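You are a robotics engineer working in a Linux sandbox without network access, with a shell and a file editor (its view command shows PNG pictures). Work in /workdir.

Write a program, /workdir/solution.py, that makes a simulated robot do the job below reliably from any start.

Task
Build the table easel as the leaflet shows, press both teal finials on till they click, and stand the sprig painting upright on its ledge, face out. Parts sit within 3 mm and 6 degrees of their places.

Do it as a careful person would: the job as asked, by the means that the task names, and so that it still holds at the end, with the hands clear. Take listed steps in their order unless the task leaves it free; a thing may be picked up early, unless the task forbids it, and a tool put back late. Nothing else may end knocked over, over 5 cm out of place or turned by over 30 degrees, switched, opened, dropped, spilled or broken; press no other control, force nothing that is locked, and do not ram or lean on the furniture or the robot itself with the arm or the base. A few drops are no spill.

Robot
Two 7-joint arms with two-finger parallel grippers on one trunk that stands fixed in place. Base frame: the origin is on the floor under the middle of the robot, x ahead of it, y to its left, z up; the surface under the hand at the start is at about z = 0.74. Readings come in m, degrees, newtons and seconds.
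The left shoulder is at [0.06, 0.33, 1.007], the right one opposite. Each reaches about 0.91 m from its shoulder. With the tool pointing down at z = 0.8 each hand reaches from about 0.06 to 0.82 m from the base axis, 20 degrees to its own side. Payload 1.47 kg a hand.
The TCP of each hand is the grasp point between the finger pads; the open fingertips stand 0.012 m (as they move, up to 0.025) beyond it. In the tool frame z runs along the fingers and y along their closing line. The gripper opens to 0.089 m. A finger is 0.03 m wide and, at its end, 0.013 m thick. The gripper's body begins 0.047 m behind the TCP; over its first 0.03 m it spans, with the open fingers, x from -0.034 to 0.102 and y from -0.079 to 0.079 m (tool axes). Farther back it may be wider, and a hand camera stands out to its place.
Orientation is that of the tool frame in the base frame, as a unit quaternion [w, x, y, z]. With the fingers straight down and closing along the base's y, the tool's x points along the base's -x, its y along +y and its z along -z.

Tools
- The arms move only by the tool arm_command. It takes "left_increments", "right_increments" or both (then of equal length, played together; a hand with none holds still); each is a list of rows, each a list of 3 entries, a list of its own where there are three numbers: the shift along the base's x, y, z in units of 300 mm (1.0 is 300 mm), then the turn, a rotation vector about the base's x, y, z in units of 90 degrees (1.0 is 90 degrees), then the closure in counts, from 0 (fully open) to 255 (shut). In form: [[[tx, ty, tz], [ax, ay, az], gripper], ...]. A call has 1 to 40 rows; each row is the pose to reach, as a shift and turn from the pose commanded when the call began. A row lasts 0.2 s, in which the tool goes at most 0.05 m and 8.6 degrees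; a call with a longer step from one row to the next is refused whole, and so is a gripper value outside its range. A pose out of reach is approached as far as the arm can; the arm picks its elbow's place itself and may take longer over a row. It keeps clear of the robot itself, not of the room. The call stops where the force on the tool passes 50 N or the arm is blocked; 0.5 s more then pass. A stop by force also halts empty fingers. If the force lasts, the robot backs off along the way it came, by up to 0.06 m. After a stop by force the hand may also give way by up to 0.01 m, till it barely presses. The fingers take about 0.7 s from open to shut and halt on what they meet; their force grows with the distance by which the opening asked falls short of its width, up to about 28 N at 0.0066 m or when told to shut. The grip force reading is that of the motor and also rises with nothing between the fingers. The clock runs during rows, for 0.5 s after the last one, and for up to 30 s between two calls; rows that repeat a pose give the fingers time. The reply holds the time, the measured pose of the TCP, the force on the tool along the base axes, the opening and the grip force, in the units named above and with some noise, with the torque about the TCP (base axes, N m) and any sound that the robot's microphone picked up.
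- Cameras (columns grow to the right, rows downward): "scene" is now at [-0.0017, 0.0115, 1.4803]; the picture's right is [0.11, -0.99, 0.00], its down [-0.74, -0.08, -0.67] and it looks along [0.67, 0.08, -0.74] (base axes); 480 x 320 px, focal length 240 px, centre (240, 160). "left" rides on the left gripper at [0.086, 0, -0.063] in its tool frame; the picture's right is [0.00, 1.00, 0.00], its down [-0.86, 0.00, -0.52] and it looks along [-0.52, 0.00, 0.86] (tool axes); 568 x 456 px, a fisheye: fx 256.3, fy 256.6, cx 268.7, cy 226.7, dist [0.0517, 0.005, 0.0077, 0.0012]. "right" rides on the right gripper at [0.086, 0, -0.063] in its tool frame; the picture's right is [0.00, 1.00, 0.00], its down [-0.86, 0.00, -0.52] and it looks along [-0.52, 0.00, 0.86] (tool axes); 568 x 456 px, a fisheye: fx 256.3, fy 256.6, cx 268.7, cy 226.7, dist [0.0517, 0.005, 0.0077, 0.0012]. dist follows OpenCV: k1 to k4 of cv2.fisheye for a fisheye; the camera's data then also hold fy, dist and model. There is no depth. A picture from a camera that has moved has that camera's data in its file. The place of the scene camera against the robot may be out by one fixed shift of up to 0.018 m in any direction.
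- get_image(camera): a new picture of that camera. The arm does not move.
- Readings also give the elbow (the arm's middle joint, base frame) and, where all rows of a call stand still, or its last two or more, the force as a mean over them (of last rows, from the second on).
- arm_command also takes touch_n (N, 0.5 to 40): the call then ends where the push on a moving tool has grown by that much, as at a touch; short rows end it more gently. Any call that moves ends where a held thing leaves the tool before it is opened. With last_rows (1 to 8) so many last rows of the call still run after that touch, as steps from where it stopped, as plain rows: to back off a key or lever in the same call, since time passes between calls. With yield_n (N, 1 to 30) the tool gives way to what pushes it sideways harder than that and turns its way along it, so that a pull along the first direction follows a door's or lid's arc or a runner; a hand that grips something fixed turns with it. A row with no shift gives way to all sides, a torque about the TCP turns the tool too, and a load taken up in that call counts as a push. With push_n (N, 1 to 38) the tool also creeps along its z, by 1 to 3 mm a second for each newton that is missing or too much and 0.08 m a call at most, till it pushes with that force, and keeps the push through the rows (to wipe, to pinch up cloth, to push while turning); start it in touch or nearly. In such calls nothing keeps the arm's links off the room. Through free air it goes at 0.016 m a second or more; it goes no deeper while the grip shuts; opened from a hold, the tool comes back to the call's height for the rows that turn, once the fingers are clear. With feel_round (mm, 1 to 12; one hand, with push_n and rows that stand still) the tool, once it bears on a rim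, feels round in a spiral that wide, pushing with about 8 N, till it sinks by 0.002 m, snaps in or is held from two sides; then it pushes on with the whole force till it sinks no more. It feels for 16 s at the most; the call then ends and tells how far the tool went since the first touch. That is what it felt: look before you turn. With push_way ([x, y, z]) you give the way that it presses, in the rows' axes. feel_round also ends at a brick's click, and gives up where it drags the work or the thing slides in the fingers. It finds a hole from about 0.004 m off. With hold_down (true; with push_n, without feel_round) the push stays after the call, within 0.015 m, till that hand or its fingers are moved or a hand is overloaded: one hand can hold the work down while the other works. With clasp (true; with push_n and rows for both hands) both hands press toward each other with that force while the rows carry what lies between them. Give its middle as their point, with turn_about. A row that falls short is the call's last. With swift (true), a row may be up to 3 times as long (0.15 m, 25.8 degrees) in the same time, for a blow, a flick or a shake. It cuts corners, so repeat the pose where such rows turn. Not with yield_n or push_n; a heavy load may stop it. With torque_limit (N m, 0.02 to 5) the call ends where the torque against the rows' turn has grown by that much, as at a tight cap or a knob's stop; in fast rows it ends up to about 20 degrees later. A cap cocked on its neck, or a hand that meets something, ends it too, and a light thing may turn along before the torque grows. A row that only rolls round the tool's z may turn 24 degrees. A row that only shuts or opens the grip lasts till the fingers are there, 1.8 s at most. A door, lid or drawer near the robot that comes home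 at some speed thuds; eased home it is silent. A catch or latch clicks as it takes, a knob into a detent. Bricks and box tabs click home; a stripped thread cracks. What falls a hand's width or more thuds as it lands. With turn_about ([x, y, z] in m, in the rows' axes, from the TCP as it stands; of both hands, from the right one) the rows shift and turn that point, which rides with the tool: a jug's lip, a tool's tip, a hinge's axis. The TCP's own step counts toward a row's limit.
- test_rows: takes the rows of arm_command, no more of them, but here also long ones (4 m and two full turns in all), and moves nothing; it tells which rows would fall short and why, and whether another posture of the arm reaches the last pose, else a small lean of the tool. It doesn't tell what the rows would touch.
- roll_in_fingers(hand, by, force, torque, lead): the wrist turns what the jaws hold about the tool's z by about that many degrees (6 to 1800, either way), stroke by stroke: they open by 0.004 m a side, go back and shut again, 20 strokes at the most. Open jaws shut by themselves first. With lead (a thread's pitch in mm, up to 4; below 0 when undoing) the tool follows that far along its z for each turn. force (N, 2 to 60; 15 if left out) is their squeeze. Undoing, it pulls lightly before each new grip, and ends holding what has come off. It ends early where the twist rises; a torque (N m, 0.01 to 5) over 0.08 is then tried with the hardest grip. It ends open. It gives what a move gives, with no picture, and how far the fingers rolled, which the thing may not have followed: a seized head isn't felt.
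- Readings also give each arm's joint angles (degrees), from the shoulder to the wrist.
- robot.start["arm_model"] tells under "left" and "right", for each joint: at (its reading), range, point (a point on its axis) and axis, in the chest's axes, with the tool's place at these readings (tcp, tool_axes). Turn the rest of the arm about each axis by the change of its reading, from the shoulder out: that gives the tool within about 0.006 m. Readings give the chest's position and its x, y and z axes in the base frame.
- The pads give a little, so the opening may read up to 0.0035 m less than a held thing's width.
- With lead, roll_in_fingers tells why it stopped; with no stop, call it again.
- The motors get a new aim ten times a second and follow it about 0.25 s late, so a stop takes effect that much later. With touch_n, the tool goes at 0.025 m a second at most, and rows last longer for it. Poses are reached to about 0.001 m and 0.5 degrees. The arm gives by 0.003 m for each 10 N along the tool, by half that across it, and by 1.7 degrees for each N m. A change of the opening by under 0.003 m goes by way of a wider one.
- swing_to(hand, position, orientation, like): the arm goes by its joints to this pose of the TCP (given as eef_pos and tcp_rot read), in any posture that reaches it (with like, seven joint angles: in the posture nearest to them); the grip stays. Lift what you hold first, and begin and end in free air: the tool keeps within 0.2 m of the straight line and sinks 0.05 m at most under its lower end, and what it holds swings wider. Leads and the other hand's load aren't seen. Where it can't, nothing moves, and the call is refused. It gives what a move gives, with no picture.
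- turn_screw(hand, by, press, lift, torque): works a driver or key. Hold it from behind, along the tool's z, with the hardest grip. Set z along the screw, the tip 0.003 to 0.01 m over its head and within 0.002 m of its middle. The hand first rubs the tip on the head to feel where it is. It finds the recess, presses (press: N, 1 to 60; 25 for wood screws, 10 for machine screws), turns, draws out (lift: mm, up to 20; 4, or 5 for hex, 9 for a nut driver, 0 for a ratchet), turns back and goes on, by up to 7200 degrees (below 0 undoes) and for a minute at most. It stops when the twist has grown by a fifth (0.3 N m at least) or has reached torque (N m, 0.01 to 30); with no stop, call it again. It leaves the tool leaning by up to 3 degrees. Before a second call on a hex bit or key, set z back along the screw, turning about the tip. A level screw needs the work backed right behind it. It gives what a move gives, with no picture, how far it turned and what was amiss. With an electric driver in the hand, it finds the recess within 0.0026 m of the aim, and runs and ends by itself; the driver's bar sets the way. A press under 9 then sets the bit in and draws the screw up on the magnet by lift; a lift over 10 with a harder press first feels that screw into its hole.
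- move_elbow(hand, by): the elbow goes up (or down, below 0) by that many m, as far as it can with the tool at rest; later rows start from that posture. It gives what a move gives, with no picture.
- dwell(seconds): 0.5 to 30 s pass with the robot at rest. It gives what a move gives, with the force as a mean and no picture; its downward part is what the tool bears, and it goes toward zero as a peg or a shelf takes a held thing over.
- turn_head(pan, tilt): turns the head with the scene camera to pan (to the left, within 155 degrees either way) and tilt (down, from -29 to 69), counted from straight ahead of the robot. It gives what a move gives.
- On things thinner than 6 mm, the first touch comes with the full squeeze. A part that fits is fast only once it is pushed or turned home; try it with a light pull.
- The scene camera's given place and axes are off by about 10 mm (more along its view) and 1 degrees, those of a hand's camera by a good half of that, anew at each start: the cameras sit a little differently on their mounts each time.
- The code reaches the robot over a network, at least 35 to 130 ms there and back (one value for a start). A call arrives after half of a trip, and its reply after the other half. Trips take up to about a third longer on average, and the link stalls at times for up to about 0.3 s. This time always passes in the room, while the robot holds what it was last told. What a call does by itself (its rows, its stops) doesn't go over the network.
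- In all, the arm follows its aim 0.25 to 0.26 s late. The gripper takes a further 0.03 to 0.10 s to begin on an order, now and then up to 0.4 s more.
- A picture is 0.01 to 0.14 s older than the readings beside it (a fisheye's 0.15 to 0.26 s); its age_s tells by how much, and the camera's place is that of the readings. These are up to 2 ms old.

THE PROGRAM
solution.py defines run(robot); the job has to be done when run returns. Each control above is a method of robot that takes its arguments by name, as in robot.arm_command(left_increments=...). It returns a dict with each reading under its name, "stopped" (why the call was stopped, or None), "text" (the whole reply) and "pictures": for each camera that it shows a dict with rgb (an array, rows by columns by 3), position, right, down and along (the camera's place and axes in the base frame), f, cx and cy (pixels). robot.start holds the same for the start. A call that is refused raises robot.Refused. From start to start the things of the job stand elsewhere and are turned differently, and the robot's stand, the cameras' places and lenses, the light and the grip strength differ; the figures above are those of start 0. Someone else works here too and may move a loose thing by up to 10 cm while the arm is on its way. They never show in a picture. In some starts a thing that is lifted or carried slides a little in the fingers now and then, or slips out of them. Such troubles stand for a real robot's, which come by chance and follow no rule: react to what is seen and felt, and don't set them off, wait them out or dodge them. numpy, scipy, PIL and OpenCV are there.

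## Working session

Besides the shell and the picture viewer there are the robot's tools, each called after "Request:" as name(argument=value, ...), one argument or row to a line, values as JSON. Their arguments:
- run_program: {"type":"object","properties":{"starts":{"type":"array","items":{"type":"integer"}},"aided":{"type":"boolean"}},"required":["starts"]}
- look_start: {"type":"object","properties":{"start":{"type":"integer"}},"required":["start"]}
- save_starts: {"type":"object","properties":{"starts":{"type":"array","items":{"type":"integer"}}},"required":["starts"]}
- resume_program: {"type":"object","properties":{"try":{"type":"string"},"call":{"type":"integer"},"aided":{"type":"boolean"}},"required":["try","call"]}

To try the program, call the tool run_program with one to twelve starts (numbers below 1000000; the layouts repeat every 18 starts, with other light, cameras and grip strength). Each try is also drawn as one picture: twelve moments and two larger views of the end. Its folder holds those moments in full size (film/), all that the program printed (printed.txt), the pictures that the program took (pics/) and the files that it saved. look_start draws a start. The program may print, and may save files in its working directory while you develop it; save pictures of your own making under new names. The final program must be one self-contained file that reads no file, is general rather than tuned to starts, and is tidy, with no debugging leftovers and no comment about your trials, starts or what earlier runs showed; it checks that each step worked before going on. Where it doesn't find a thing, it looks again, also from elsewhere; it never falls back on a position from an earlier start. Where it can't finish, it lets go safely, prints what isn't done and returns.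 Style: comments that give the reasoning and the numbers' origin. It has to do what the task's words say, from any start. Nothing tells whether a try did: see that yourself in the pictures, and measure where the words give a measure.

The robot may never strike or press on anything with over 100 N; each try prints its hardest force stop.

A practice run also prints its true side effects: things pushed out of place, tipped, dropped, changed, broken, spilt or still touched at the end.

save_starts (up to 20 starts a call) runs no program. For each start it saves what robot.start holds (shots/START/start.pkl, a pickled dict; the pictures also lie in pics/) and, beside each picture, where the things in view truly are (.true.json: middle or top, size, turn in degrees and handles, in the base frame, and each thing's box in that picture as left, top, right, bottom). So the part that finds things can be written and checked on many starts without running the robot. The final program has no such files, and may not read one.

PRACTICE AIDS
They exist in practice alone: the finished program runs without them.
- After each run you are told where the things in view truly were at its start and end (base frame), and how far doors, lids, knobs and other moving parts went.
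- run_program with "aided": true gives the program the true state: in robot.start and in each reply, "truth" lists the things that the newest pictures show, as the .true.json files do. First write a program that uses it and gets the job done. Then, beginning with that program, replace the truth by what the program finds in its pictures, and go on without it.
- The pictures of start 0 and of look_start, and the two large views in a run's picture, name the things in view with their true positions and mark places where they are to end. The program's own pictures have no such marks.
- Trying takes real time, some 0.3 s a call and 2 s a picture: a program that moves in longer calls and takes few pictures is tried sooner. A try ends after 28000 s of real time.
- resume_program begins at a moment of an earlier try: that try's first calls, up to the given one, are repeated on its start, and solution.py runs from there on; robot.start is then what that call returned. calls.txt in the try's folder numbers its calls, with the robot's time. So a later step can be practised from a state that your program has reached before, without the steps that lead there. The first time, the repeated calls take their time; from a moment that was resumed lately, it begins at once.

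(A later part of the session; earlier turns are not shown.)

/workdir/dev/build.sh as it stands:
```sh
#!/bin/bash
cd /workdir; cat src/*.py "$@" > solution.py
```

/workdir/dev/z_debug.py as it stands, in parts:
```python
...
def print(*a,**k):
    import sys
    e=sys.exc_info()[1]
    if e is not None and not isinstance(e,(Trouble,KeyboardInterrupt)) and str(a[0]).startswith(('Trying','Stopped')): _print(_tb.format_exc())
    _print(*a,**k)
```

```bash
cd /workdir && wc -l solution.py && cp solution.py /tmp/before_build.py && dev/build.sh && cmp solution.py /tmp/before_build.py && echo same && grep -n -i "truth\|open(\|pickle\|debug" solution.py | head; python3 -c "import ast;ast.parse(open('solution.py').read());print('ok')"
```

```text
2529 solution.py
same
ok
```

Request:
run_program(
  starts=[120,121,122,123,124,125,126,127,128,129,130,131],
)

```text
start 120: the program ran to its end; ended at 656 s after 241 calls; force stops 0; side effects: none; picture: runs/052_start120/film.png
truly, at the start (base frame, m): easel side middle [0.481, 0.24, 0.841], turned -90.0 degrees; easel side middle [0.482, -0.14, 0.841], turned -90.0 degrees; easel ledge middle [0.671, 0.363, 0.756], turned 90.0 degrees; easel top rail middle [0.618, -0.012, 0.752], turned 75.0 degrees; sprig painting middle [0.617, -0.23, 0.801], turned -90.0 degrees; teal finial middle [0.54, 0.363, 0.757], turned 145.0 degrees; teal finial middle [0.37, -0.277, 0.751], turned -127.0 degrees; easel base middle [0.482, 0.05, 0.755], turned -90.0 degrees; blue project board middle [0.542, 0.05, 0.754], turned -90.0 degrees
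truly, at the end (base frame, m): easel side middle [0.482, 0.093, 0.843], turned -90.0 degrees; easel side middle [0.482, 0.009, 0.843], turned -90.0 degrees; easel ledge middle [0.45, 0.051, 0.796], turned -90.0 degrees; easel top rail middle [0.507, 0.051, 0.92], turned 90.0 degrees; sprig painting middle [0.467, 0.05, 0.848], turned -90.0 degrees; teal finial middle [0.506, 0.008, 0.938], turned 47.0 degrees; teal finial middle [0.506, 0.093, 0.938], turned -99.0 degrees; red t-shirt middle [0.512, -0.7, 0.742]
Trying again: the side cannot be made out in the fingers.
Trying again: the side cannot be made out in the fingers.
Trying again: the finial is gone.
The easel is built and the painting stands on it.

start 121: the program ran to its end; ended at 773 s after 288 calls; force stops 0; side effects: none; picture: runs/052_start121/film.png
truly, at the start (base frame, m): easel side middle [0.481, 0.29, 0.841], turned -90.0 degrees; easel side middle [0.482, -0.09, 0.841], turned -90.0 degrees; easel ledge middle [0.587, 0.325, 0.756], turned -65.0 degrees; easel top rail middle [0.535, -0.186, 0.752], turned 110.0 degrees; sprig painting middle [0.617, -0.18, 0.801], turned -90.0 degrees; teal finial middle [0.466, 0.405, 0.757], turned 45.0 degrees; teal finial middle [0.578, 0.089, 0.757], turned -10.0 degrees; easel base middle [0.482, 0.1, 0.755], turned -90.0 degrees; blue project board middle [0.542, 0.1, 0.754], turned -90.0 degrees; table easel leaflet middle [0.812, 0.1, 0.873], turned -90.0 degrees
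truly, at the end (base frame, m): easel side middle [0.482, 0.142, 0.843], turned -90.0 degrees; easel side middle [0.482, 0.058, 0.843], turned -90.0 degrees; easel ledge middle [0.449, 0.1, 0.796], turned -90.0 degrees; easel top rail middle [0.506, 0.1, 0.92], turned 90.0 degrees; sprig painting middle [0.467, 0.101, 0.848], turned -90.0 degrees; teal finial middle [0.506, 0.058, 0.938], turned -53.0 degrees; teal finial middle [0.506, 0.142, 0.938], turned -95.0 degrees; red t-shirt middle [0.512, -0.65, 0.742]
Trying again: the part slipped out.
Trying again: the side had to be pushed.
The easel is built and the painting stands on it.

start 122: the program ran to its end; ended at 464 s after 202 calls; force stops 0; side effects: none; picture: runs/052_start122/film.png
truly, at the start (base frame, m): easel side middle [0.581, 0.19, 0.841], turned -90.0 degrees; easel side middle [0.582, -0.19, 0.841], turned -90.0 degrees; easel ledge middle [0.726, 0.285, 0.756], turned -9.0 degrees; easel top rail middle [0.748, 0.137, 0.752], turned 77.0 degrees; sprig painting middle [0.717, -0.28, 0.801], turned -90.0 degrees; teal finial middle [0.612, 0.23, 0.757], turned -22.0 degrees; teal finial middle [0.45, -0.3, 0.751], turned -33.0 degrees; red t-shirt middle [0.612, -0.75, 0.742]
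truly, at the end (base frame, m): easel side middle [0.582, 0.042, 0.843], turned -90.0 degrees; easel side middle [0.582, -0.041, 0.843], turned -90.0 degrees; easel ledge middle [0.55, 0.001, 0.796], turned -90.0 degrees; easel top rail middle [0.606, 0.0, 0.92], turned 90.0 degrees; sprig painting middle [0.568, 0.0, 0.848], turned -90.0 degrees; teal finial middle [0.606, 0.042, 0.938], turned -13.0 degrees
The easel is built and the painting stands on it.

start 123: the program ran to its end; ended at 653 s after 201 calls; force stops 0; side effects: none; picture: runs/052_start123/film.png
truly, at the start (base frame, m): easel side middle [0.481, 0.34, 0.841], turned -90.0 degrees; easel side middle [0.482, -0.04, 0.841], turned -90.0 degrees; easel ledge middle [0.643, 0.441, 0.756], turned 118.0 degrees; easel top rail middle [0.598, 0.042, 0.752], turned 89.0 degrees; sprig painting middle [0.617, -0.13, 0.801], turned -90.0 degrees; teal finial middle [0.602, 0.32, 0.757], turned 96.0 degrees; teal finial middle [0.417, 0.026, 0.757], turned 68.0 degrees; easel base middle [0.482, 0.15, 0.755], turned -90.0 degrees; blue project board middle [0.542, 0.15, 0.754], turned -90.0 degrees; table easel leaflet middle [0.812, 0.15, 0.873], turned -90.0 degrees
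truly, at the end (base frame, m): easel side middle [0.481, 0.34, 0.841], turned -90.0 degrees; easel side middle [0.481, 0.192, 0.843], turned -90.0 degrees; easel ledge middle [0.643, 0.441, 0.756], turned 118.0 degrees; easel top rail middle [0.598, 0.042, 0.752], turned 89.0 degrees; sprig painting middle [0.617, -0.13, 0.801], turned -90.0 degrees; teal finial middle [0.602, 0.32, 0.757], turned 96.0 degrees; teal finial middle [0.417, 0.026, 0.757], turned 68.0 degrees; red t-shirt middle [0.512, -0.6, 0.742]
Trying again: the side cannot be found.
Stopped: the side cannot be found.
Not done: right side, ledge, rail, left finial, right finial, painting.

start 124: the program ran to its end; ended at 553 s after 223 calls; force stops 0; side effects: none; picture: runs/052_start124/film.png
truly, at the start (base frame, m): easel side middle [0.531, 0.19, 0.841], turned -90.0 degrees; easel side middle [0.532, -0.19, 0.841], turned -90.0 degrees; easel ledge middle [0.591, 0.35, 0.756], turned -45.0 degrees; easel top rail middle [0.678, 0.032, 0.752], turned 74.0 degrees; sprig painting middle [0.667, -0.28, 0.801], turned -90.0 degrees; teal finial middle [0.473, 0.347, 0.757], turned 107.0 degrees; teal finial middle [0.476, -0.116, 0.757], turned -62.0 degrees; red t-shirt middle [0.562, -0.75, 0.742]
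truly, at the end (base frame, m): easel side middle [0.532, 0.043, 0.843], turned -90.0 degrees; easel side middle [0.531, -0.042, 0.843], turned -90.0 degrees; easel ledge middle [0.499, 0.001, 0.796], turned -90.0 degrees; easel top rail middle [0.557, 0.0, 0.92], turned 90.0 degrees; sprig painting middle [0.517, 0.0, 0.848], turned -90.0 degrees; teal finial middle [0.556, -0.042, 0.938], turned 12.0 degrees; teal finial middle [0.556, 0.043, 0.938], turned -75.0 degrees
Trying again: the part slipped out.
The easel is built and the painting stands on it.

start 125: the program ran to its end; ended at 471 s after 183 calls; force stops 0; side effects: none; picture: runs/052_start125/film.png
truly, at the start (base frame, m): easel side middle [0.531, 0.34, 0.841], turned -90.0 degrees; easel side middle [0.532, -0.04, 0.841], turned -90.0 degrees; easel ledge middle [0.623, 0.445, 0.756], turned 117.0 degrees; easel top rail middle [0.72, 0.148, 0.752], turned 104.0 degrees; sprig painting middle [0.667, -0.13, 0.801], turned -90.0 degrees; teal finial middle [0.418, 0.201, 0.751], turned 124.0 degrees; teal finial middle [0.589, -0.107, 0.757], turned 2.0 degrees; easel base middle [0.532, 0.15, 0.755], turned -90.0 degrees; blue project board middle [0.592, 0.15, 0.754], turned -90.0 degrees
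truly, at the end (base frame, m): easel side middle [0.532, 0.192, 0.843], turned -90.0 degrees; easel side middle [0.532, 0.108, 0.843], turned -90.0 degrees; easel ledge middle [0.5, 0.15, 0.796], turned -90.0 degrees; easel top rail middle [0.557, 0.15, 0.92], turned 90.0 degrees; sprig painting middle [0.518, 0.149, 0.848], turned -90.0 degrees; teal finial middle [0.557, 0.192, 0.938], turned 139.0 degrees; teal finial middle [0.557, 0.109, 0.938], turned 51.0 degrees; red t-shirt middle [0.562, -0.6, 0.742]
The easel is built and the painting stands on it.

start 126: the program ran to its end; ended at 534 s after 203 calls; force stops 0; side effects: none; picture: runs/052_start126/film.png
truly, at the start (base frame, m): easel side middle [0.582, 0.29, 0.841], turned -90.0 degrees; easel side middle [0.582, -0.09, 0.841], turned -90.0 degrees; easel ledge middle [0.713, 0.4, 0.756], turned 65.0 degrees; easel top rail middle [0.713, -0.035, 0.752], turned 69.0 degrees; sprig painting middle [0.717, -0.18, 0.801], turned -90.0 degrees; teal finial middle [0.758, 0.296, 0.757], turned -90.0 degrees; teal finial middle [0.489, 0.062, 0.757], turned -92.0 degrees; red t-shirt middle [0.612, -0.65, 0.742]; easel base middle [0.582, 0.1, 0.755], turned -90.0 degrees
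truly, at the end (base frame, m): easel side middle [0.582, 0.142, 0.843], turned -90.0 degrees; easel side middle [0.582, 0.058, 0.843], turned -90.0 degrees; easel ledge middle [0.55, 0.099, 0.796], turned -90.0 degrees; easel top rail middle [0.606, 0.1, 0.92], turned 90.0 degrees; sprig painting middle [0.568, 0.1, 0.848], turned -90.0 degrees; teal finial middle [0.606, 0.058, 0.938], turned 130.0 degrees; teal finial middle [0.606, 0.142, 0.938], turned -16.0 degrees
Trying again: the ledge is gone.
The easel is built and the painting stands on it.

start 127: the program ran to its end; ended at 471 s after 195 calls; force stops 0; side effects: none; picture: runs/052_start127/film.png
truly, at the start (base frame, m): easel side middle [0.532, 0.29, 0.841], turned -90.0 degrees; easel side middle [0.532, -0.09, 0.841], turned -90.0 degrees; easel ledge middle [0.68, 0.302, 0.756], turned 34.0 degrees; easel top rail middle [0.7, 0.168, 0.752], turned -94.0 degrees; sprig painting middle [0.667, -0.18, 0.801], turned -90.0 degrees; teal finial middle [0.471, 0.228, 0.757], turned 158.0 degrees; teal finial middle [0.724, -0.005, 0.757], turned -130.0 degrees; easel base middle [0.532, 0.1, 0.755], turned -90.0 degrees; red t-shirt middle [0.562, -0.65, 0.742]; blue project board middle [0.592, 0.1, 0.754], turned -90.0 degrees
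truly, at the end (base frame, m): easel side middle [0.532, 0.142, 0.843], turned -90.0 degrees; easel side middle [0.532, 0.058, 0.843], turned -90.0 degrees; easel ledge middle [0.5, 0.099, 0.796], turned -90.0 degrees; easel top rail middle [0.557, 0.1, 0.92], turned -90.0 degrees; sprig painting middle [0.518, 0.101, 0.848], turned -90.0 degrees; teal finial middle [0.557, 0.142, 0.938], turned 148.0 degrees; teal finial middle [0.557, 0.058, 0.938], turned -58.0 degrees; red t-shirt middle [0.562, -0.65, 0.742]
The easel is built and the painting stands on it.

start 128: the program ran to its end; ended at 974 s after 380 calls; force stops 0; side effects: none; picture: runs/052_start128/film.png
truly, at the start (base frame, m): easel side middle [0.481, 0.34, 0.841], turned -90.0 degrees; easel side middle [0.482, -0.04, 0.841], turned -90.0 degrees; easel ledge middle [0.567, 0.464, 0.756], turned 46.0 degrees; easel top rail middle [0.62, -0.012, 0.752], turned 171.0 degrees; sprig painting middle [0.617, -0.13, 0.801], turned -90.0 degrees; teal finial middle [0.553, 0.277, 0.757], turned 41.0 degrees; teal finial middle [0.545, -0.136, 0.757], turned 41.0 degrees; easel base middle [0.482, 0.15, 0.755], turned -90.0 degrees; blue project board middle [0.542, 0.15, 0.754], turned -90.0 degrees
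truly, at the end (base frame, m): easel side middle [0.481, 0.192, 0.843], turned -90.0 degrees; easel side middle [0.482, 0.108, 0.843], turned -89.0 degrees; easel ledge middle [0.45, 0.149, 0.796], turned -90.0 degrees; easel top rail middle [0.506, 0.15, 0.92], turned 91.0 degrees; sprig painting middle [0.467, 0.151, 0.848], turned -89.0 degrees; teal finial middle [0.505, 0.192, 0.938], turned -48.0 degrees; teal finial middle [0.506, 0.108, 0.938], turned 97.0 degrees; red t-shirt middle [0.512, -0.6, 0.742]
Trying again: the part slipped out.
Trying again: the part slipped out.
Trying again: the part slipped out.
Trying again: the part slipped out.
The easel is built and the painting stands on it.

start 129: the program ran to its end; ended at 465 s after 189 calls; force stops 0; side effects: none; picture: runs/052_start129/film.png
truly, at the start (base frame, m): easel side middle [0.531, 0.14, 0.841], turned -90.0 degrees; easel side middle [0.532, -0.24, 0.841], turned -90.0 degrees; easel ledge middle [0.537, 0.32, 0.756], turned 30.0 degrees; easel top rail middle [0.731, 0.261, 0.752], turned -86.0 degrees; sprig painting middle [0.667, -0.33, 0.801], turned -90.0 degrees; teal finial middle [0.519, 0.062, 0.757], turned 120.0 degrees; teal finial middle [0.744, -0.318, 0.757], turned 93.0 degrees; easel base middle [0.532, -0.05, 0.755], turned -90.0 degrees; blue project board middle [0.592, -0.05, 0.754], turned -90.0 degrees
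truly, at the end (base frame, m): easel side middle [0.532, -0.008, 0.843], turned -90.0 degrees; easel side middle [0.531, -0.092, 0.843], turned -90.0 degrees; easel ledge middle [0.499, -0.05, 0.796], turned -90.0 degrees; easel top rail middle [0.556, -0.05, 0.92], turned -91.0 degrees; sprig painting middle [0.517, -0.05, 0.848], turned -90.0 degrees; teal finial middle [0.556, -0.008, 0.938], turned 122.0 degrees; teal finial middle [0.556, -0.092, 0.938], turned 179.0 degrees
The easel is built and the painting stands on it.

start 130: the program ran to its end; ended at 471 s after 204 calls; force stops 0; side effects: none; picture: runs/052_start130/film.png
truly, at the start (base frame, m): easel side middle [0.431, 0.14, 0.841], turned -90.0 degrees; easel side middle [0.432, -0.24, 0.841], turned -90.0 degrees; easel ledge middle [0.312, 0.273, 0.75], turned 89.0 degrees; easel top rail middle [0.628, 0.192, 0.752], turned 97.0 degrees; sprig painting middle [0.567, -0.33, 0.801], turned -90.0 degrees; teal finial middle [0.497, 0.212, 0.757], turned -106.0 degrees; teal finial middle [0.352, -0.385, 0.757], turned 23.0 degrees; easel base middle [0.432, -0.05, 0.755], turned -90.0 degrees; blue project board middle [0.492, -0.05, 0.754], turned -90.0 degrees
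truly, at the end (base frame, m): easel side middle [0.432, -0.008, 0.843], turned -90.0 degrees; easel side middle [0.432, -0.091, 0.843], turned -90.0 degrees; easel ledge middle [0.4, -0.05, 0.796], turned -90.0 degrees; easel top rail middle [0.456, -0.05, 0.92], turned 90.0 degrees; sprig painting middle [0.418, -0.05, 0.848], turned -90.0 degrees; teal finial middle [0.456, -0.008, 0.938], turned -174.0 degrees; teal finial middle [0.456, -0.091, 0.938], turned 133.0 degrees
The easel is built and the painting stands on it.

start 131: the program ran to its end; ended at 587 s after 225 calls; force stops 0; side effects: none; picture: runs/052_start131/film.png
truly, at the start (base frame, m): easel side middle [0.531, 0.19, 0.841], turned -90.0 degrees; easel side middle [0.532, -0.19, 0.841], turned -90.0 degrees; easel ledge middle [0.458, 0.278, 0.756], turned 26.0 degrees; easel top rail middle [0.671, -0.051, 0.752], turned 36.0 degrees; sprig painting middle [0.667, -0.28, 0.801], turned -90.0 degrees; teal finial middle [0.735, 0.24, 0.757], turned 11.0 degrees; teal finial middle [0.63, -0.213, 0.757], turned 28.0 degrees; red t-shirt middle [0.562, -0.75, 0.742]
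truly, at the end (base frame, m): easel side middle [0.531, 0.042, 0.843], turned -90.0 degrees; easel side middle [0.532, -0.042, 0.843], turned -90.0 degrees; easel ledge middle [0.5, 0.0, 0.796], turned -89.0 degrees; easel top rail middle [0.556, 0.0, 0.92], turned 91.0 degrees; sprig painting middle [0.518, 0.0, 0.848], turned -89.0 degrees; teal finial middle [0.556, 0.042, 0.938], turned -96.0 degrees; teal finial middle [0.557, -0.042, 0.938], turned -153.0 degrees
Trying again: the finial is gone.
Trying again: the finial is gone.
The easel is built and the painting stands on it.
```

View /workdir/runs/052_start123/film.png

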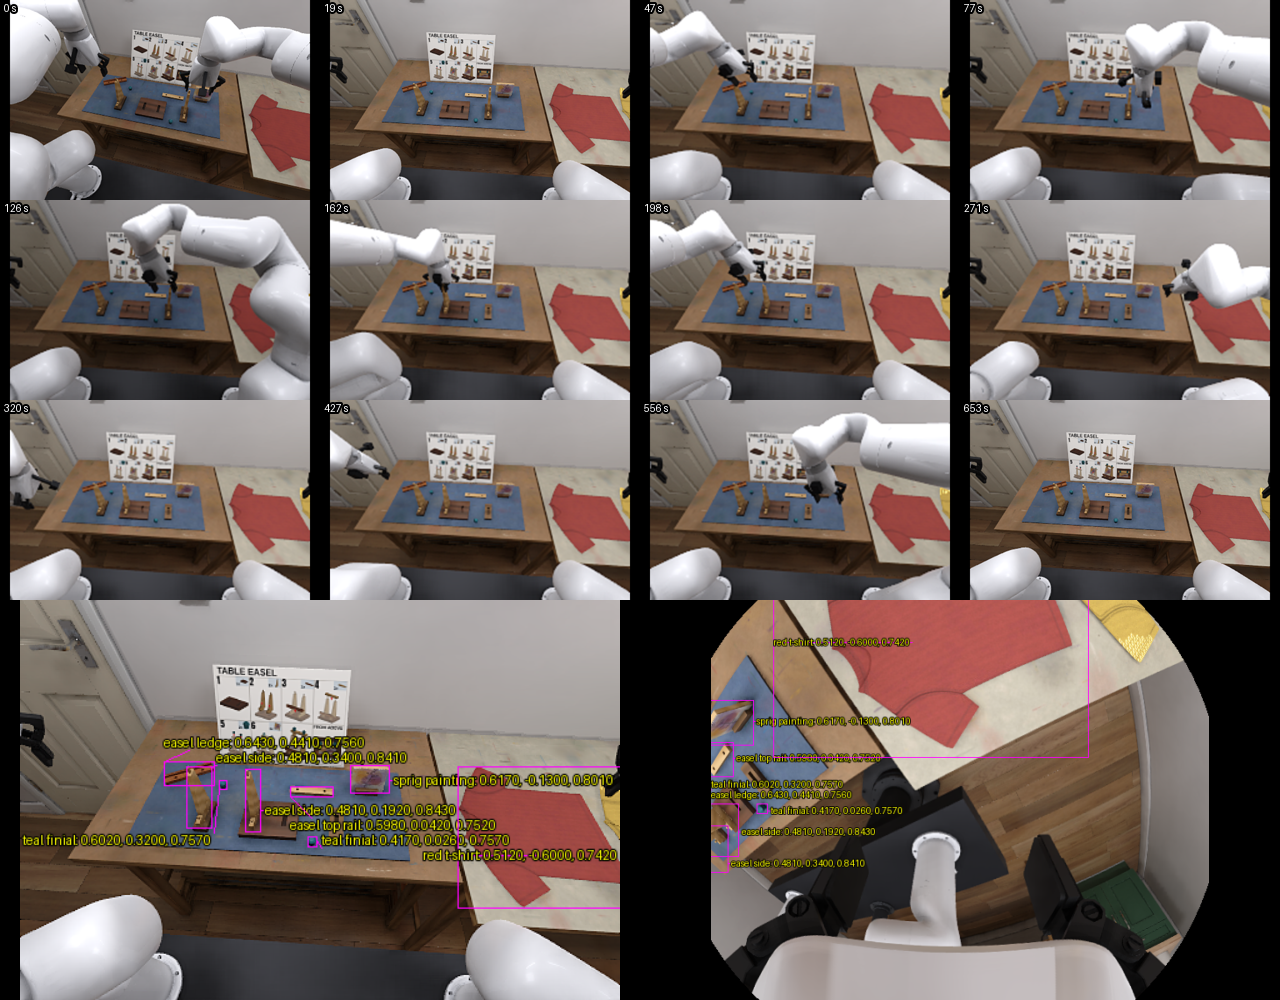

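```bash
cd /workdir && cp solution.py /tmp/fallback_052.py && cp -r src /tmp/src_v9 && cat runs/052_start123/printed.txt && cut -c1-170 runs/052_start123/calls.txt | head -220; ls runs/052_start123/pics | wc -l
```

```text
Trying again: the side cannot be found.
Stopped: the side cannot be found.
Not done: right side, ledge, rail, left finial, right finial, painting.
1 6.6 s arm_command
2 7.6 s swing_to
3 15.4 s arm_command
4 16.8 s swing_to
5 18.0 s turn_head
6 19.1 s dwell
7 19.2 s get_image
8 22.1 s arm_command
9 22.7 s get_image
10 26.7 s arm_command
11 27.2 s get_image
12 33.3 s arm_command
13 33.8 s get_image
14 37.5 s arm_command
15 38.0 s get_image
16 41.7 s arm_command
17 42.2 s get_image
18 46.3 s arm_command
19 46.8 s get_image
20 50.1 s arm_command
21 50.6 s get_image
22 58.9 s arm_command
23 62.6 s arm_command
24 63.1 s get_image
25 67.2 s arm_command
26 67.7 s get_image
27 71.9 s arm_command
28 76.8 s arm_command
29 77.3 s get_image
30 81.0 s arm_command
31 81.5 s get_image
32 85.2 s arm_command
33 85.7 s get_image
34 89.8 s arm_command
35 90.3 s get_image
36 93.6 s arm_command
37 94.1 s get_image
38 125.9 s arm_command
39 130.4 s arm_command
40 131.9 s swing_to
41 136.4 s arm_command
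42 137.0 s get_image
43 138.4 s arm_command
44 142.6 s arm_command
45 143.1 s get_image
46 144.8 s arm_command
47 146.2 s arm_command
48 148.4 s arm_command
49 152.1 s arm_command
50 152.6 s get_image
51 155.8 s arm_command
52 156.3 s get_image
53 158.6 s arm_command
54 159.6 s arm_command
55 160.6 s arm_command
56 161.6 s arm_command
57 164.3 s arm_command
58 165.7 s arm_command
59 167.9 s arm_command
60 168.5 s get_image
61 172.4 s arm_command
62 174.0 s arm_command
63 174.6 s get_image
64 178.7 s arm_command
65 179.2 s get_image
66 185.2 s arm_command
67 185.8 s get_image
68 189.5 s arm_command
69 190.0 s get_image
70 193.6 s arm_command
71 194.1 s get_image
72 198.2 s arm_command
73 198.8 s get_image
74 202.0 s arm_command
75 202.5 s get_image
76 205.4 s arm_command
77 209.1 s arm_command
78 209.6 s get_image
79 213.7 s arm_command
80 214.2 s get_image
81 218.3 s arm_command
82 223.2 s arm_command
83 223.7 s get_image
84 227.4 s arm_command
85 227.9 s get_image
86 231.6 s arm_command
87 232.1 s get_image
88 236.2 s arm_command
89 236.7 s get_image
90 240.0 s arm_command
91 240.5 s get_image
92 271.3 s arm_command
93 271.9 s get_image
94 275.9 s arm_command
95 276.4 s get_image
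96 282.6 s arm_command
97 283.1 s get_image
98 286.8 s arm_command
99 287.3 s get_image
100 291.0 s arm_command
101 291.5 s get_image
102 295.6 s arm_command
103 296.1 s get_image
104 299.3 s arm_command
105 299.8 s get_image
106 304.0 s arm_command
107 305.6 s swing_to
108 308.5 s arm_command
109 309.0 s get_image
110 313.1 s arm_command
111 313.6 s get_image
112 319.8 s arm_command
113 320.3 s get_image
114 323.9 s arm_command
115 324.4 s get_image
116 328.1 s arm_command
117 328.6 s get_image
118 332.7 s arm_command
119 333.2 s get_image
120 336.4 s arm_command
121 336.9 s get_image
122 369.1 s arm_command
123 369.6 s get_image
124 374.2 s arm_command
125 375.5 s swing_to
126 381.6 s arm_command
127 382.1 s get_image
128 405.4 s arm_command
129 406.0 s get_image
130 414.8 s arm_command
131 415.3 s get_image
132 420.7 s arm_command
133 421.2 s get_image
134 427.2 s arm_command
135 427.7 s get_image
136 431.8 s arm_command
137 432.3 s get_image
138 438.4 s arm_command
139 438.9 s get_image
140 442.6 s arm_command
141 443.1 s get_image
142 446.8 s arm_command
143 447.3 s get_image
144 451.4 s arm_command
145 451.9 s get_image
146 455.2 s arm_command
147 455.7 s get_image
148 458.6 s arm_command
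149 459.8 s swing_to
150 463.5 s arm_command
151 464.0 s get_image
152 468.1 s arm_command
153 468.6 s get_image
154 472.8 s arm_command
155 477.7 s arm_command
156 478.2 s get_image
157 481.9 s arm_command
158 482.4 s get_image
159 486.1 s arm_command
160 486.6 s get_image
161 490.7 s arm_command
162 491.2 s get_image
163 494.5 s arm_command
164 495.0 s get_image
165 527.8 s arm_command
166 528.3 s get_image
167 532.4 s arm_command
168 532.9 s get_image
169 539.0 s arm_command
170 539.5 s get_image
171 543.2 s arm_command
172 543.8 s get_image
173 547.5 s arm_command
174 548.0 s get_image
175 552.0 s arm_command
176 552.5 s get_image
177 555.8 s arm_command
178 556.3 s get_image
179 560.5 s arm_command
180 562.1 s swing_to
181 564.9 s arm_command
182 565.5 s get_image
183 569.5 s arm_command
184 570.0 s get_image
185 576.1 s arm_command
186 576.6 s get_image
187 580.3 s arm_command
188 580.8 s get_image
189 584.5 s arm_command
190 585.0 s get_image
191 589.1 s arm_command
192 589.6 s get_image
193 592.8 s arm_command
194 593.3 s get_image
195 620.8 s arm_command
196 621.3 s get_image
197 630.4 s arm_command
198 631.2 s arm_command
199 631.7 s get_image
200 651.5 s arm_command
201 652.7 s swing_to
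172
```

```bash
cd /workdir && cat src/d_see.py
```

```text
# ---------------------------------------------------------------- calibration

def ground_grid(low, high, step):
    """Points (rows along y, columns along x) of a level patch, at z = 0."""
    xs, ys = np.meshgrid(np.arange(low[0], high[0], step), np.arange(low[1], high[1], step))
    return np.stack([xs, ys, 0 * xs], -1)


def match_patches(views, grid, reach):
    """Pairs of views and the points of a level grid at which both show the same bit of texture."""
    half, flats, masks, pairs = 10, [], [], []
    for view in views:
        pixels = view.project(grid)
        flat = np.log(np.maximum(view.sample(view.rgb.mean(2, np.float32), pixels, cv2.INTER_CUBIC), 0) + 12)
        mask = view.sample(view.open_view, pixels, cv2.INTER_NEAREST)
        mask[np.linalg.norm(grid - view.eye, axis=2) > 0.45] = 0   # too coarse from farther away
        flats.append(cv2.GaussianBlur(flat, (0, 0), 0.9) - cv2.GaussianBlur(flat, (0, 0), 5))
        masks.append(cv2.erode(mask, np.ones((2 * half + 5,) * 2, np.uint8)))
    wide = half + reach
    for i, flat in enumerate(flats):
        corners = cv2.goodFeaturesToTrack(flat, 250, 0.002, 14, mask=masks[i], blockSize=9)
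        for (x, y), j in itertools.product([] if corners is None else corners[:, 0].astype(int), range(len(views))):
            if j == i or not masks[j][y, x] or min(x, y, flat.shape[1] - 1 - x, flat.shape[0] - 1 - y) < wide:
                continue
            likeness = cv2.matchTemplate(flats[j][y - wide:y + wide + 1, x - wide:x + wide + 1],
                                         flat[y - half:y + half + 1, x - half:x + half + 1], cv2.TM_CCOEFF_NORMED)
            _, best, _, (a, b) = cv2.minMaxLoc(likeness)
            if best < 0.8 or min(a, b) == 0 or max(a, b) == 2 * reach:
                continue
            n = likeness[b - 1:b + 2, a - 1:a + 2].astype(float)
            cross = (n[0, 2] + n[2, 0] - n[0, 0] - n[2, 2]) / 4
            sharpness = np.array([[2 * best - n[1, 0] - n[1, 2], cross], [cross, 2 * best - n[0, 1] - n[2, 1]]])
            if np.linalg.eigvalsh(sharpness)[0] > 0.02:   # a spot, not a line
                peak = np.linalg.solve(sharpness, [n[1, 2] - n[1, 0], n[2, 1] - n[0, 1]]) / 2 + (a - reach, b - reach)
                pairs.append((i, j, *grid[y, x], *(grid[y, x] + np.r_[peak, 0] * (grid[0, 1, 0] - grid[0, 0, 0]))))
    pairs = np.reshape(pairs, (-1, 8))
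    return pairs[:, 0].astype(int), pairs[:, 1].astype(int), pairs[:, 2:5], pairs[:, 5:]


def calibrate(views, height):
    """A hand camera's true mount: the one with which sight lines to the same spots meet best.

    Also returns the share of lines that then meet within 0.5 mm, as a check.
    """
    eyes = np.array([view.eye for view in views])
    grid = ground_grid(eyes.min(0) - 0.2, eyes.max(0) + 0.2, MM) + height * Z
    stated, change = inverse(views[0].tool) @ views[0].pose, np.zeros(6)

    def mount(change):
        return stated @ shift(change[:3]) @ turn(change[3:], np.degrees(1))

    def cameras():
        return np.array([view.pose[:3, :3] for view in views]), np.array([view.eye for view in views])

    def misses(change):
        for view in views:
            view.remount(mount(change))
        axes, eyes = cameras()
        a, b = np.einsum("nij,nj->ni", axes[first], sight_a), np.einsum("nij,nj->ni", axes[second], sight_b)
        across_a, across_b = np.cross(eyes[second] - eyes[first], a), np.cross(eyes[second] - eyes[first], b)
        miss = (across_a * b).sum(1) / np.sqrt((across_a ** 2 + across_b ** 2).sum(1) + 1e-12)
        return np.r_[miss / MM, change * np.repeat([25, 20], 3)]   # a weak pull toward the stated mount

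    for reach, scales in ((24, (1.5, 0.5)), (5, (0.2,)), (4, (0.2,))):
        first, second, spot_a, spot_b = match_patches(views, grid, reach)
        axes, eyes = cameras()
        sight_a = np.einsum("ni,nij->nj", spot_a - eyes[first], axes[first])
        sight_b = np.einsum("ni,nij->nj", spot_b - eyes[second], axes[second])
        for scale in scales:
            change = least_squares(misses, change, loss="cauchy", f_scale=scale, x_scale=MM).x
        met = np.abs(misses(change)[:-6]) < 0.5
    return mount(change), met.sum() / max(len(met), 100)


# ---------------------------------------------------------------- fitting a part to pictures

def moves(steps, frame):
    """Rigid motions from rows of (shift, rotation vector in degrees), given in a frame's axes about its origin."""
    T = np.tile(np.eye(4), (len(steps), 1, 1))
    T[:, :3, :3], T[:, :3, 3] = Rotation.from_rotvec(steps[:, 3:], degrees=True).as_matrix(), steps[:, :3]
    return frame @ T @ inverse(frame)


def visible_edges(shape, T, views, others):
    """For the nearest views that show some of a part: the view and the edge points and tangents (part's frame)."""
    found = []
    for view in sorted(views, key=lambda view: distance(view.pose, T)):
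        if len(found) == 5 and shape is not BOARD:
            break
        if not view.sees(apply(T, np.vstack([shape.corners, shape.points]))).any():
            continue
        points, tangents = shape.outline(apply(inverse(T), view.eye))
        sight = unit(apply(T, points) - view.eye)
        seen = view.sees(apply(T, points), others) & (np.abs((tangents @ T[:3, :3].T * sight).sum(1)) < 0.95)
        if seen.sum() >= 8:
            found.append((view, points[seen], tangents[seen]))
    return found


def rate(poses, edges, reach):
    """How well each of many poses lays the edges on edges of the pictures (0 to 1), give or take reach."""
    total, count = np.zeros(len(poses)), 0
    thin = max(1, sum(len(points) for _, points, _ in edges) // 160)
    for view, points, tangents in edges:
        places = points[::thin] @ poses[:, :3, :3].transpose(0, 2, 1) + poses[:, None, :3, 3]
        pixels = view.project(places)
        way = view.project(places + MM * tangents[::thin] @ poses[:, :3, :3].transpose(0, 2, 1)) - pixels
        maps, cell = view.edges_near(reach * view.focal[0] / np.linalg.norm(places[0].mean(0) - view.eye))
        u, v = (np.clip(np.rint(pixels[..., k]).astype(int), 0, maps.shape[2 - k] * cell - cell) for k in (0, 1))
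        total += (maps[direction_bin(way[..., 0], way[..., 1]), v // cell, u // cell] * view.open_view[v, u]).sum(1)
        count += u.shape[1]
    return total / (255 * max(count, 1))


def nearest_edges(view, places, tangents, reach):
    """For points of a model edge: their normals in the picture, and the way to and firmness of the edge there."""
    pixels = view.project(places)
    way = unit(view.project(places + MM * tangents) - pixels)
    normals = way[:, ::-1] * (1, -1)
    offsets = np.arange(-2.5 * reach - 1.5, 2.5 * reach + 1.51, 0.5)
    lines = pixels[:, None] + offsets[:, None] * normals[:, None]
    strips = np.array([view.sample(view.smooth, lines + k * way[:, None], cv2.INTER_CUBIC) for k in (-1.2, 0, 1.2)])
    profile = strips.mean(0)
    slope = np.sqrt(((profile[:, 2:] - profile[:, :-2]) ** 2).mean(2))
    lengthwise = np.sqrt(((strips[2] - strips[0]) ** 2).mean(2))[:, 2:-2] / 2.4
    left, middle, right = slope[:, :-2], slope[:, 1:-1], slope[:, 2:]
    firm = firmness(np.maximum(middle - lengthwise, 0) / (profile.mean((1, 2))[:, None] + 25))
    firm *= (middle >= left) & (middle > right)
    offset = offsets[2:-2] + 0.25 * (right - left) / np.maximum(2 * middle - left - right, 1e-6)
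    pick = np.arange(len(places)), (firm * np.sqrt(middle) * np.exp(-0.5 * (offset / reach) ** 2)).argmax(1)
    return normals, np.clip(offset[pick], -3 * reach, 3 * reach), firm[pick]


class Fit:
    """A part's pose, the share of its visible edges that the pictures bear out, and how many points that was."""

    def __init__(self, T, support=0.0, count=0):
        self.pose, self.support, self.count = T, support, count


def edge_equations(view, T, points, tangents, reach, frames):
    """What lays a part's edge points on the picture's edges: weighted slopes (six for each frame in which
    the part could be moved) and ways in pixels, and how well each point is borne out already."""
    places, step = apply(T, points), np.repeat([0.1 * MM, 0.1], 3)
    normals, offset, firm = nearest_edges(view, places, tangents @ T[:3, :3].T, reach)
    nudged = np.array([apply(M, places) for frame in frames for M in moves(np.diag(step), frame)])
    slopes = ((view.project(nudged) - view.project(places)) * normals).sum(2).T / np.tile(step, len(frames))
    # Errors of neighbouring points go together, so each counts as if it were 1.2 pixels unsure.
    weight = np.sqrt(firm) / (1 + (offset / reach) ** 2) / 1.2
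    return slopes * weight[:, None], offset * weight, firm * np.exp(-0.5 * (offset / 0.8) ** 2)


def teal(colours):
    """High where green is well over red and, unlike on the blue board, as strong as blue."""
    red, green, blue = np.moveaxis(colours + 8, -1, 0)
    return (green - red) / (green + red) - np.maximum(blue - green, 0) / (blue + green)


def teal_rim(T, edges):
    """The share of a finial's outline that is clearly more teal 1.5 mm inside than as far outside."""
    steps = []
    for view, points, _ in edges:
        spokes = points - FINIAL.middle
        outermost = np.abs(unit(spokes) @ unit(apply(inverse(T), view.eye) - FINIAL.middle)) < 0.55
        places = apply(T, [FINIAL.middle + spokes * scale for scale in (0.87, 1.13)])
        inner, outer = teal(view.sample(view.smooth, view.project(places)))
        steps += np.clip((inner - outer)[outermost] / 0.08, 0, 1).tolist()
    return np.mean(steps or [0])


def refine(shape, T, views, others, guess, spread, frame):
    """Slide the part's edges onto the nearest ones in the pictures, held near the guess by its spread."""
    for reach in (2.0, 2.0, 1.2, 1.2, 0.8, 0.8):
        if reach > 1.5:
            edges = visible_edges(shape, T, views, others)
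        if not edges:
            return Fit(T)
        change = inverse(frame) @ T @ inverse(guess) @ frame
        back = -np.r_[change[:3, 3], rotation_between(np.eye(4), change)] / spread
        slopes, ways, borne = map(np.concatenate, zip(*(edge_equations(view, T, points, tangents, reach, [frame])
                                                        for view, points, tangents in edges)))
        step = np.linalg.lstsq(np.vstack([np.diag(1 / spread), slopes]), np.r_[back, ways], rcond=None)[0]
        T = moves(step[None], frame)[0] @ T
    if shape is FINIAL:   # dark teal has faint edges on the blue board and in its own shadow, but its hue stands out
        return Fit(T, (borne.mean() + teal_rim(T, edges)) / 2, len(borne))
    return Fit(T, borne.mean(), len(borne))


def recalibrate(views, things, fixed):
    """A camera's mount, corrected together with the poses of things (shape, pose) that stand among fixed solids.

    The flat table leaves a shift of the camera and a turn of it hard to tell apart; tall parts do not.
    """
    spread = np.r_[2 * MM, 2 * MM, 2 * MM, 0.4, 0.4, 0.4, [2 * MM, 2 * MM, 0.5 * MM, 0.1, 0.1, 1] * len(things)]
    mount, total = inverse(views[0].tool) @ views[0].pose, np.zeros(len(spread))
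    for reach in (2.5, 2.0, 1.5, 1.2, 0.8, 0.8):
        rows, ways = [np.diag(1 / spread)], [-total / spread]
        for i, (shape, T) in enumerate(things):
            others = fixed + [solid for other, P in things if P is not T for solid in other.at(P)]
            for view, points, tangents in visible_edges(shape, T, views, others):
                slopes, way, _ = edge_equations(view, T, points, tangents, reach, [view.pose, T])
                rows.append(np.hstack([-slopes[:, :6]] + [slopes[:, 6:] * (k == i) for k in range(len(things))]))
                ways.append(way)
        step = np.linalg.lstsq(np.vstack(rows), np.concatenate(ways), rcond=None)[0]
        total, changes = total + step, moves(step.reshape(-1, 6), np.eye(4))
        mount, things = mount @ changes[0], [(shape, T @ M) for (shape, T), M in zip(things, changes[1:])]
        for view in views:
            view.remount(mount)
    return mount


def locate(shape, guess, views, others, spread, frame=None):
    """The pose near a guess that fits the pictures best.

    spread is how unsure the guess is: shifts in mm, then turns, in the axes and about the origin of frame
    (left out: the base's axes, the part's middle). A cloud of poses is narrowed down round by round.
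    """
    frame = shift(apply(guess, shape.middle)) if frame is None else frame
    spread = np.asarray(spread, float) * np.repeat([MM, 1], 3)
    edges = visible_edges(shape, guess, views, others)
    if not edges:
        return Fit(guess)
    arm = apply(inverse(frame) @ guess, shape.corners)
    effect = np.r_[1, 1, 1, [np.radians(np.linalg.norm(np.cross(axis, arm), axis=1).mean()) for axis in np.eye(3)]]
    wide = spread * effect > 0.8 * MM
    random, steps, scatter = np.random.default_rng(0), np.zeros((1, 6)), spread * wide
    while (scatter * effect).max() > 0.8 * MM:
        cloud = steps[random.integers(len(steps), size=900)] + random.normal(size=(900, 6)) * scatter
        steps = np.vstack([steps, cloud])
        reach = (scatter * effect).max() * 0.3
        merit = rate(moves(steps, frame) @ guess, edges, reach) - 0.006 * ((steps / spread) ** 2).sum(1)
        kept, best = [], merit.max()
        while len(kept) < 8 and merit.max() > best - 0.12:   # the best, but not all from one peak
            kept.append(merit.argmax())
            merit[np.linalg.norm((steps - steps[kept[-1]]) * effect, axis=1) < 2 * reach] = -np.inf
        steps, scatter = steps[kept], np.minimum(scatter, 1.3 * reach / effect)
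    fits = [refine(shape, T, views, others, guess, spread, frame) for T in moves(steps[:3], frame) @ guess]
    return max(fits, key=lambda fit: fit.support)


def track(shape, guess, views, others, near, far, frame=None):
    """As locate, for a part that most likely has not moved (near) but may have (far)."""
    kept, moved = (locate(shape, guess, views, others, spread, frame) for spread in (near, far))
    chance = max(0.03, 2.5 / max(moved.count, 1))   # the fewer the points, the more a freer fit gains by luck
    return moved if moved.support > kept.support + chance else kept


def redness(shape, T, views, others):
    """How much redder than green a part looks (logarithm of the ratio)."""
    values = []
    for view in views:
        points = apply(T, shape.skin)
        points = points[view.sees(points, others + shape.at(T), -0.5 * MM)]
        if len(points):
            colours = view.sample(view.smooth, view.project(points)[None])[0] + 5
            values += np.log(colours[:, 0] / colours[:, 1]).tolist()
    return np.median(values or [0])


# ---------------------------------------------------------------- searching the table

def peaks(scores, count, apart):
    """Rows and columns of the highest values of a map, at least apart cells from each other."""
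    scores, found = scores.copy(), []
    for _ in range(count):
        _, _, _, (column, row) = cv2.minMaxLoc(scores)
        found.append((row, column))
        cv2.circle(scores, (column, row), apart, -1.0, -1)
    return found


class Sweep:
    """Pictures redrawn as seen from straight above at chosen heights, to look for parts all over the table."""
    STEP = 3 * MM

    def __init__(self, views, ground):
        self.views, self.ground, self.known = views, ground, {}

    def edges(self, height):
        if height not in self.known:
            self.known[height] = self.layer(lambda flat: widen(edge_maps(flat), 1), height)
        return self.known[height]

    def layer(self, measure, height):
        """A measure of the redrawn pictures, averaged over those that show each spot."""
        total, weights, places = 0, 0.02, self.ground + height * Z
        for view in self.views:
            pixels = view.project(places)
            seen = cv2.erode(view.sample(view.open_view, pixels, cv2.INTER_NEAREST), None)
            steep = unit(view.eye - places)[..., 2]   # slanting views are coarse and often blocked
            weight = (seen * np.maximum(steep, 0) ** 3).astype(np.float32)
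            total, weights = total + measure(view.sample(view.smooth, pixels)) * weight, weights + weight
        return total / weights

    def by_edges(self, shape, rest, count):
        """Poses in which a part, resting as in rest, explains most edges."""
        points, tangents = shape.outline(apply(inverse(rest), Z))
        points, tangents = apply(rest, points), tangents @ rest[:3, :3].T
        chosen = np.flatnonzero((np.abs(tangents[:, 2]) < 0.3) & (points[:, 2] > 3 * MM))
        rows, columns = self.ground.shape[:2]
        rim = int(np.linalg.norm(points[:, :2], axis=1).max() / self.STEP) + 2
        heights = np.round(points[chosen, 2] / (4 * MM)) * 4 * MM
        maps = {h: np.pad(self.edges(h), ((0, 0), (rim, rim), (rim, rim))) for h in set(heights)}
        # A long straight edge in the room is no part: the ends and holes must be there as well as the flanks.
        main = max(tangents[chosen], key=lambda way: (np.abs(tangents[chosen] @ way) > 0.97).sum())
        flank = (np.abs(tangents[chosen] @ main) > 0.97).astype(int)
        best, best_yaw = np.zeros((rows, columns), np.float32), np.zeros((rows, columns))
        for yaw in range(0, 360, 4):
            T, totals = turn(Z, yaw), np.zeros((2, rows, columns), np.float32)
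            cells = np.rint(apply(T, points[chosen]) / self.STEP).astype(int) + rim
            bins = direction_bin(*apply(T, tangents[chosen]).T[:2])
            for (u, v, _), k, h, group in zip(cells, bins, heights, flank):
                totals[group] += maps[h][k, v:v + rows, u:u + columns]
            score = np.sqrt(totals.prod(0) / max(np.bincount(flank).prod(), 1)) / 255
            best_yaw[score > best] = yaw
            best = np.maximum(best, score)
        return [level(self.ground[cell], best_yaw[cell]) @ rest for cell in peaks(best, count, 7)]

    def board(self):
        """The board's rough pose, from the largest blue patch, or None if no patch has the board's size."""
        def blue(flat):
            red, _, blue = cv2.split(flat + 8)
            return (blue - red) / (blue + red)

        blueness = self.layer(blue, 0)   # judged against the bluest tenth, since the colour cast varies
        patch = (blueness > np.percentile(blueness, 90) - 0.08).astype(np.uint8)
        patch = cv2.morphologyEx(patch, cv2.MORPH_OPEN, np.ones((5, 5)))
        patch = cv2.morphologyEx(patch, cv2.MORPH_CLOSE, np.ones((17, 17)))   # bridges the parts that lie on it
        rims = cv2.findContours(patch, cv2.RETR_EXTERNAL, cv2.CHAIN_APPROX_SIMPLE)[0]
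        if not rims:
            return None
        middle, size, angle = cv2.minAreaRect(max(rims, key=cv2.contourArea))
        if np.abs(np.sort(size) * self.STEP - (0.32, 0.78)).max() > 0.07:
            return None
        yaw = (angle + 90 * (size[0] > size[1]) + 90) % 180 - 90
        return level(self.ground[0, 0] + np.r_[middle, 0] * self.STEP, yaw)

    def teal_spots(self, floors):
        """Where something teal lies at one of some heights, the clearest first."""
        spots = []
        for height in floors + 15 * MM:   # a finial is widest there
            scores = cv2.GaussianBlur(self.layer(lambda flat: teal(flat).clip(0), height), (0, 0), 2)
            spots += [(scores[cell], self.ground[cell] + height * Z) for cell in peaks(scores, 6, 8)]
        return [spot for score, spot in sorted(spots, key=lambda pair: -pair[0]) if score > 0.06]


def strange_lines(view, known, table):
    """Long straight edges of a picture, over the table and beside the known edge points.

    Each is a pair of points on the table's plane, where the fisheye's bent lines are straight again.
    """
    step = 1.2 * MM
    plane = ground_grid(view.eye - 0.35, view.eye + 0.35, step) + table.high[2] * Z
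    red = view.sample(view.rgb[..., 0].copy(), view.project(plane))   # wood stands out best in red
    segments, known = cv2.createLineSegmentDetector().detect(red)[0], KDTree(view.project(known))
    for pixels in [] if segments is None else segments.reshape(-1, 2, 2):
        a, b = plane[0, 0] + np.c_[pixels, (0, 0)] * step
        line = np.linspace(a, b, 9)
        if (np.linalg.norm(b - a) > 0.035 and view.sees(line).all()
                and table.gap(line - 0.01 * Z).min() < -9 * MM and np.median(known.query(view.project(line))[0]) > 3):
            yield np.array([a, b])


def lines_in_space(views, known, taken):
    """Straight edges that belong to nothing known (edge points; solids, the table last), the clearest first.

    A line of one picture is tried with its ends at all heights along their sight lines, against the other pictures.
    """
    rises, found = np.array(list(itertools.product(np.arange(0.005, 0.2, 0.005), repeat=2))), []
    stations = np.outer(np.linspace(0.05, 0.95, 10), X), np.tile(X, (10, 1))
    for view in views:
        others = sorted(views, key=lambda other: distance(other.pose, view.pose))[1:5]
        for ends in strange_lines(view, known, taken[-1]):
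            tries = ends + (view.eye - ends) * (rises / (view.eye - ends)[:, 2])[..., None]
            stretches = np.zeros((len(tries), 4, 4))   # each lays the x axis from 0 to 1 onto a try
            stretches[:, :3, 0], stretches[:, :3, 3] = tries[:, 1] - tries[:, 0], tries[:, 0]
            merit = rate(stretches, [(other, *stations) for other in others], 2 * MM)
            merit[np.linalg.norm(stretches[:, :3, 0], axis=1) > 0.155] = 0   # no part is that long
            a, b = tries[merit.argmax()]
            if np.median(np.min([solid.gap(np.linspace(a, b, 9)) for solid in taken], axis=0)) > 4 * MM:
                found.append((merit.max() ** 2 * np.linalg.norm(b - a), a, b))
    lines = []
    for _, a, b in sorted(found, key=lambda line: -line[0]):
        if all(np.linalg.norm(np.cross([a - c, b - c], unit(d - c)), axis=1).max() > 6 * MM for c, d in lines):
            lines.append((a, b))
    return lines


def poses_on_lines(shape, lines, views, taken, count):
    """Likely poses of a part that lies anyhow: each long edge on each line, slid along it and rolled about it."""
    def frame(a, b):
        return pose(Rotation.align_vectors([b - a], [X])[0].as_matrix(), a)

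    rolls, rated = np.array([turn(X, angle) for angle in range(0, 360, 9)]), []
    for a, b in lines:
        poses = [frame(a, b) @ shift(-slide, 0, 0) @ rolls @ inverse(frame(c, d))
                 for edge in shape.edges for c, d in (edge, edge[::-1])
                 for slide in np.arange(-3 * MM, np.linalg.norm(d - c) - np.linalg.norm(b - a) + 6 * MM, 6 * MM)]
        poses = np.reshape(poses, (-1, 4, 4))
        corners = np.unique(shape.corners.round(2), axis=0, return_index=True)[1]
        corners = (shape.corners[corners] @ poses[:, :3, :3].transpose(0, 2, 1) + poses[:, None, :3, 3])
        gaps = np.min([solid.gap(corners.reshape(-1, 3)) for solid in taken], axis=0).reshape(corners.shape[:2]).min(1)
        poses = poses[(gaps > -6 * MM) & (gaps < 12 * MM)]   # it neither sinks into things nor floats
        if len(poses):
            near = sorted(views, key=lambda view: np.linalg.norm(view.eye - a))[:4]
            rated += zip(rate(poses, [(view, shape.points, shape.tangents) for view in near], 2.5 * MM), poses)
    chosen = []
    for _, T in sorted(rated, key=lambda pair: -pair[0])[:300]:
        if all(KDTree(apply(T, shape.points)).query(apply(P, shape.points))[0].mean() > 3 * MM for P in chosen):
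            chosen.append(T)
        if len(chosen) == count:
            break
    return chosen
```

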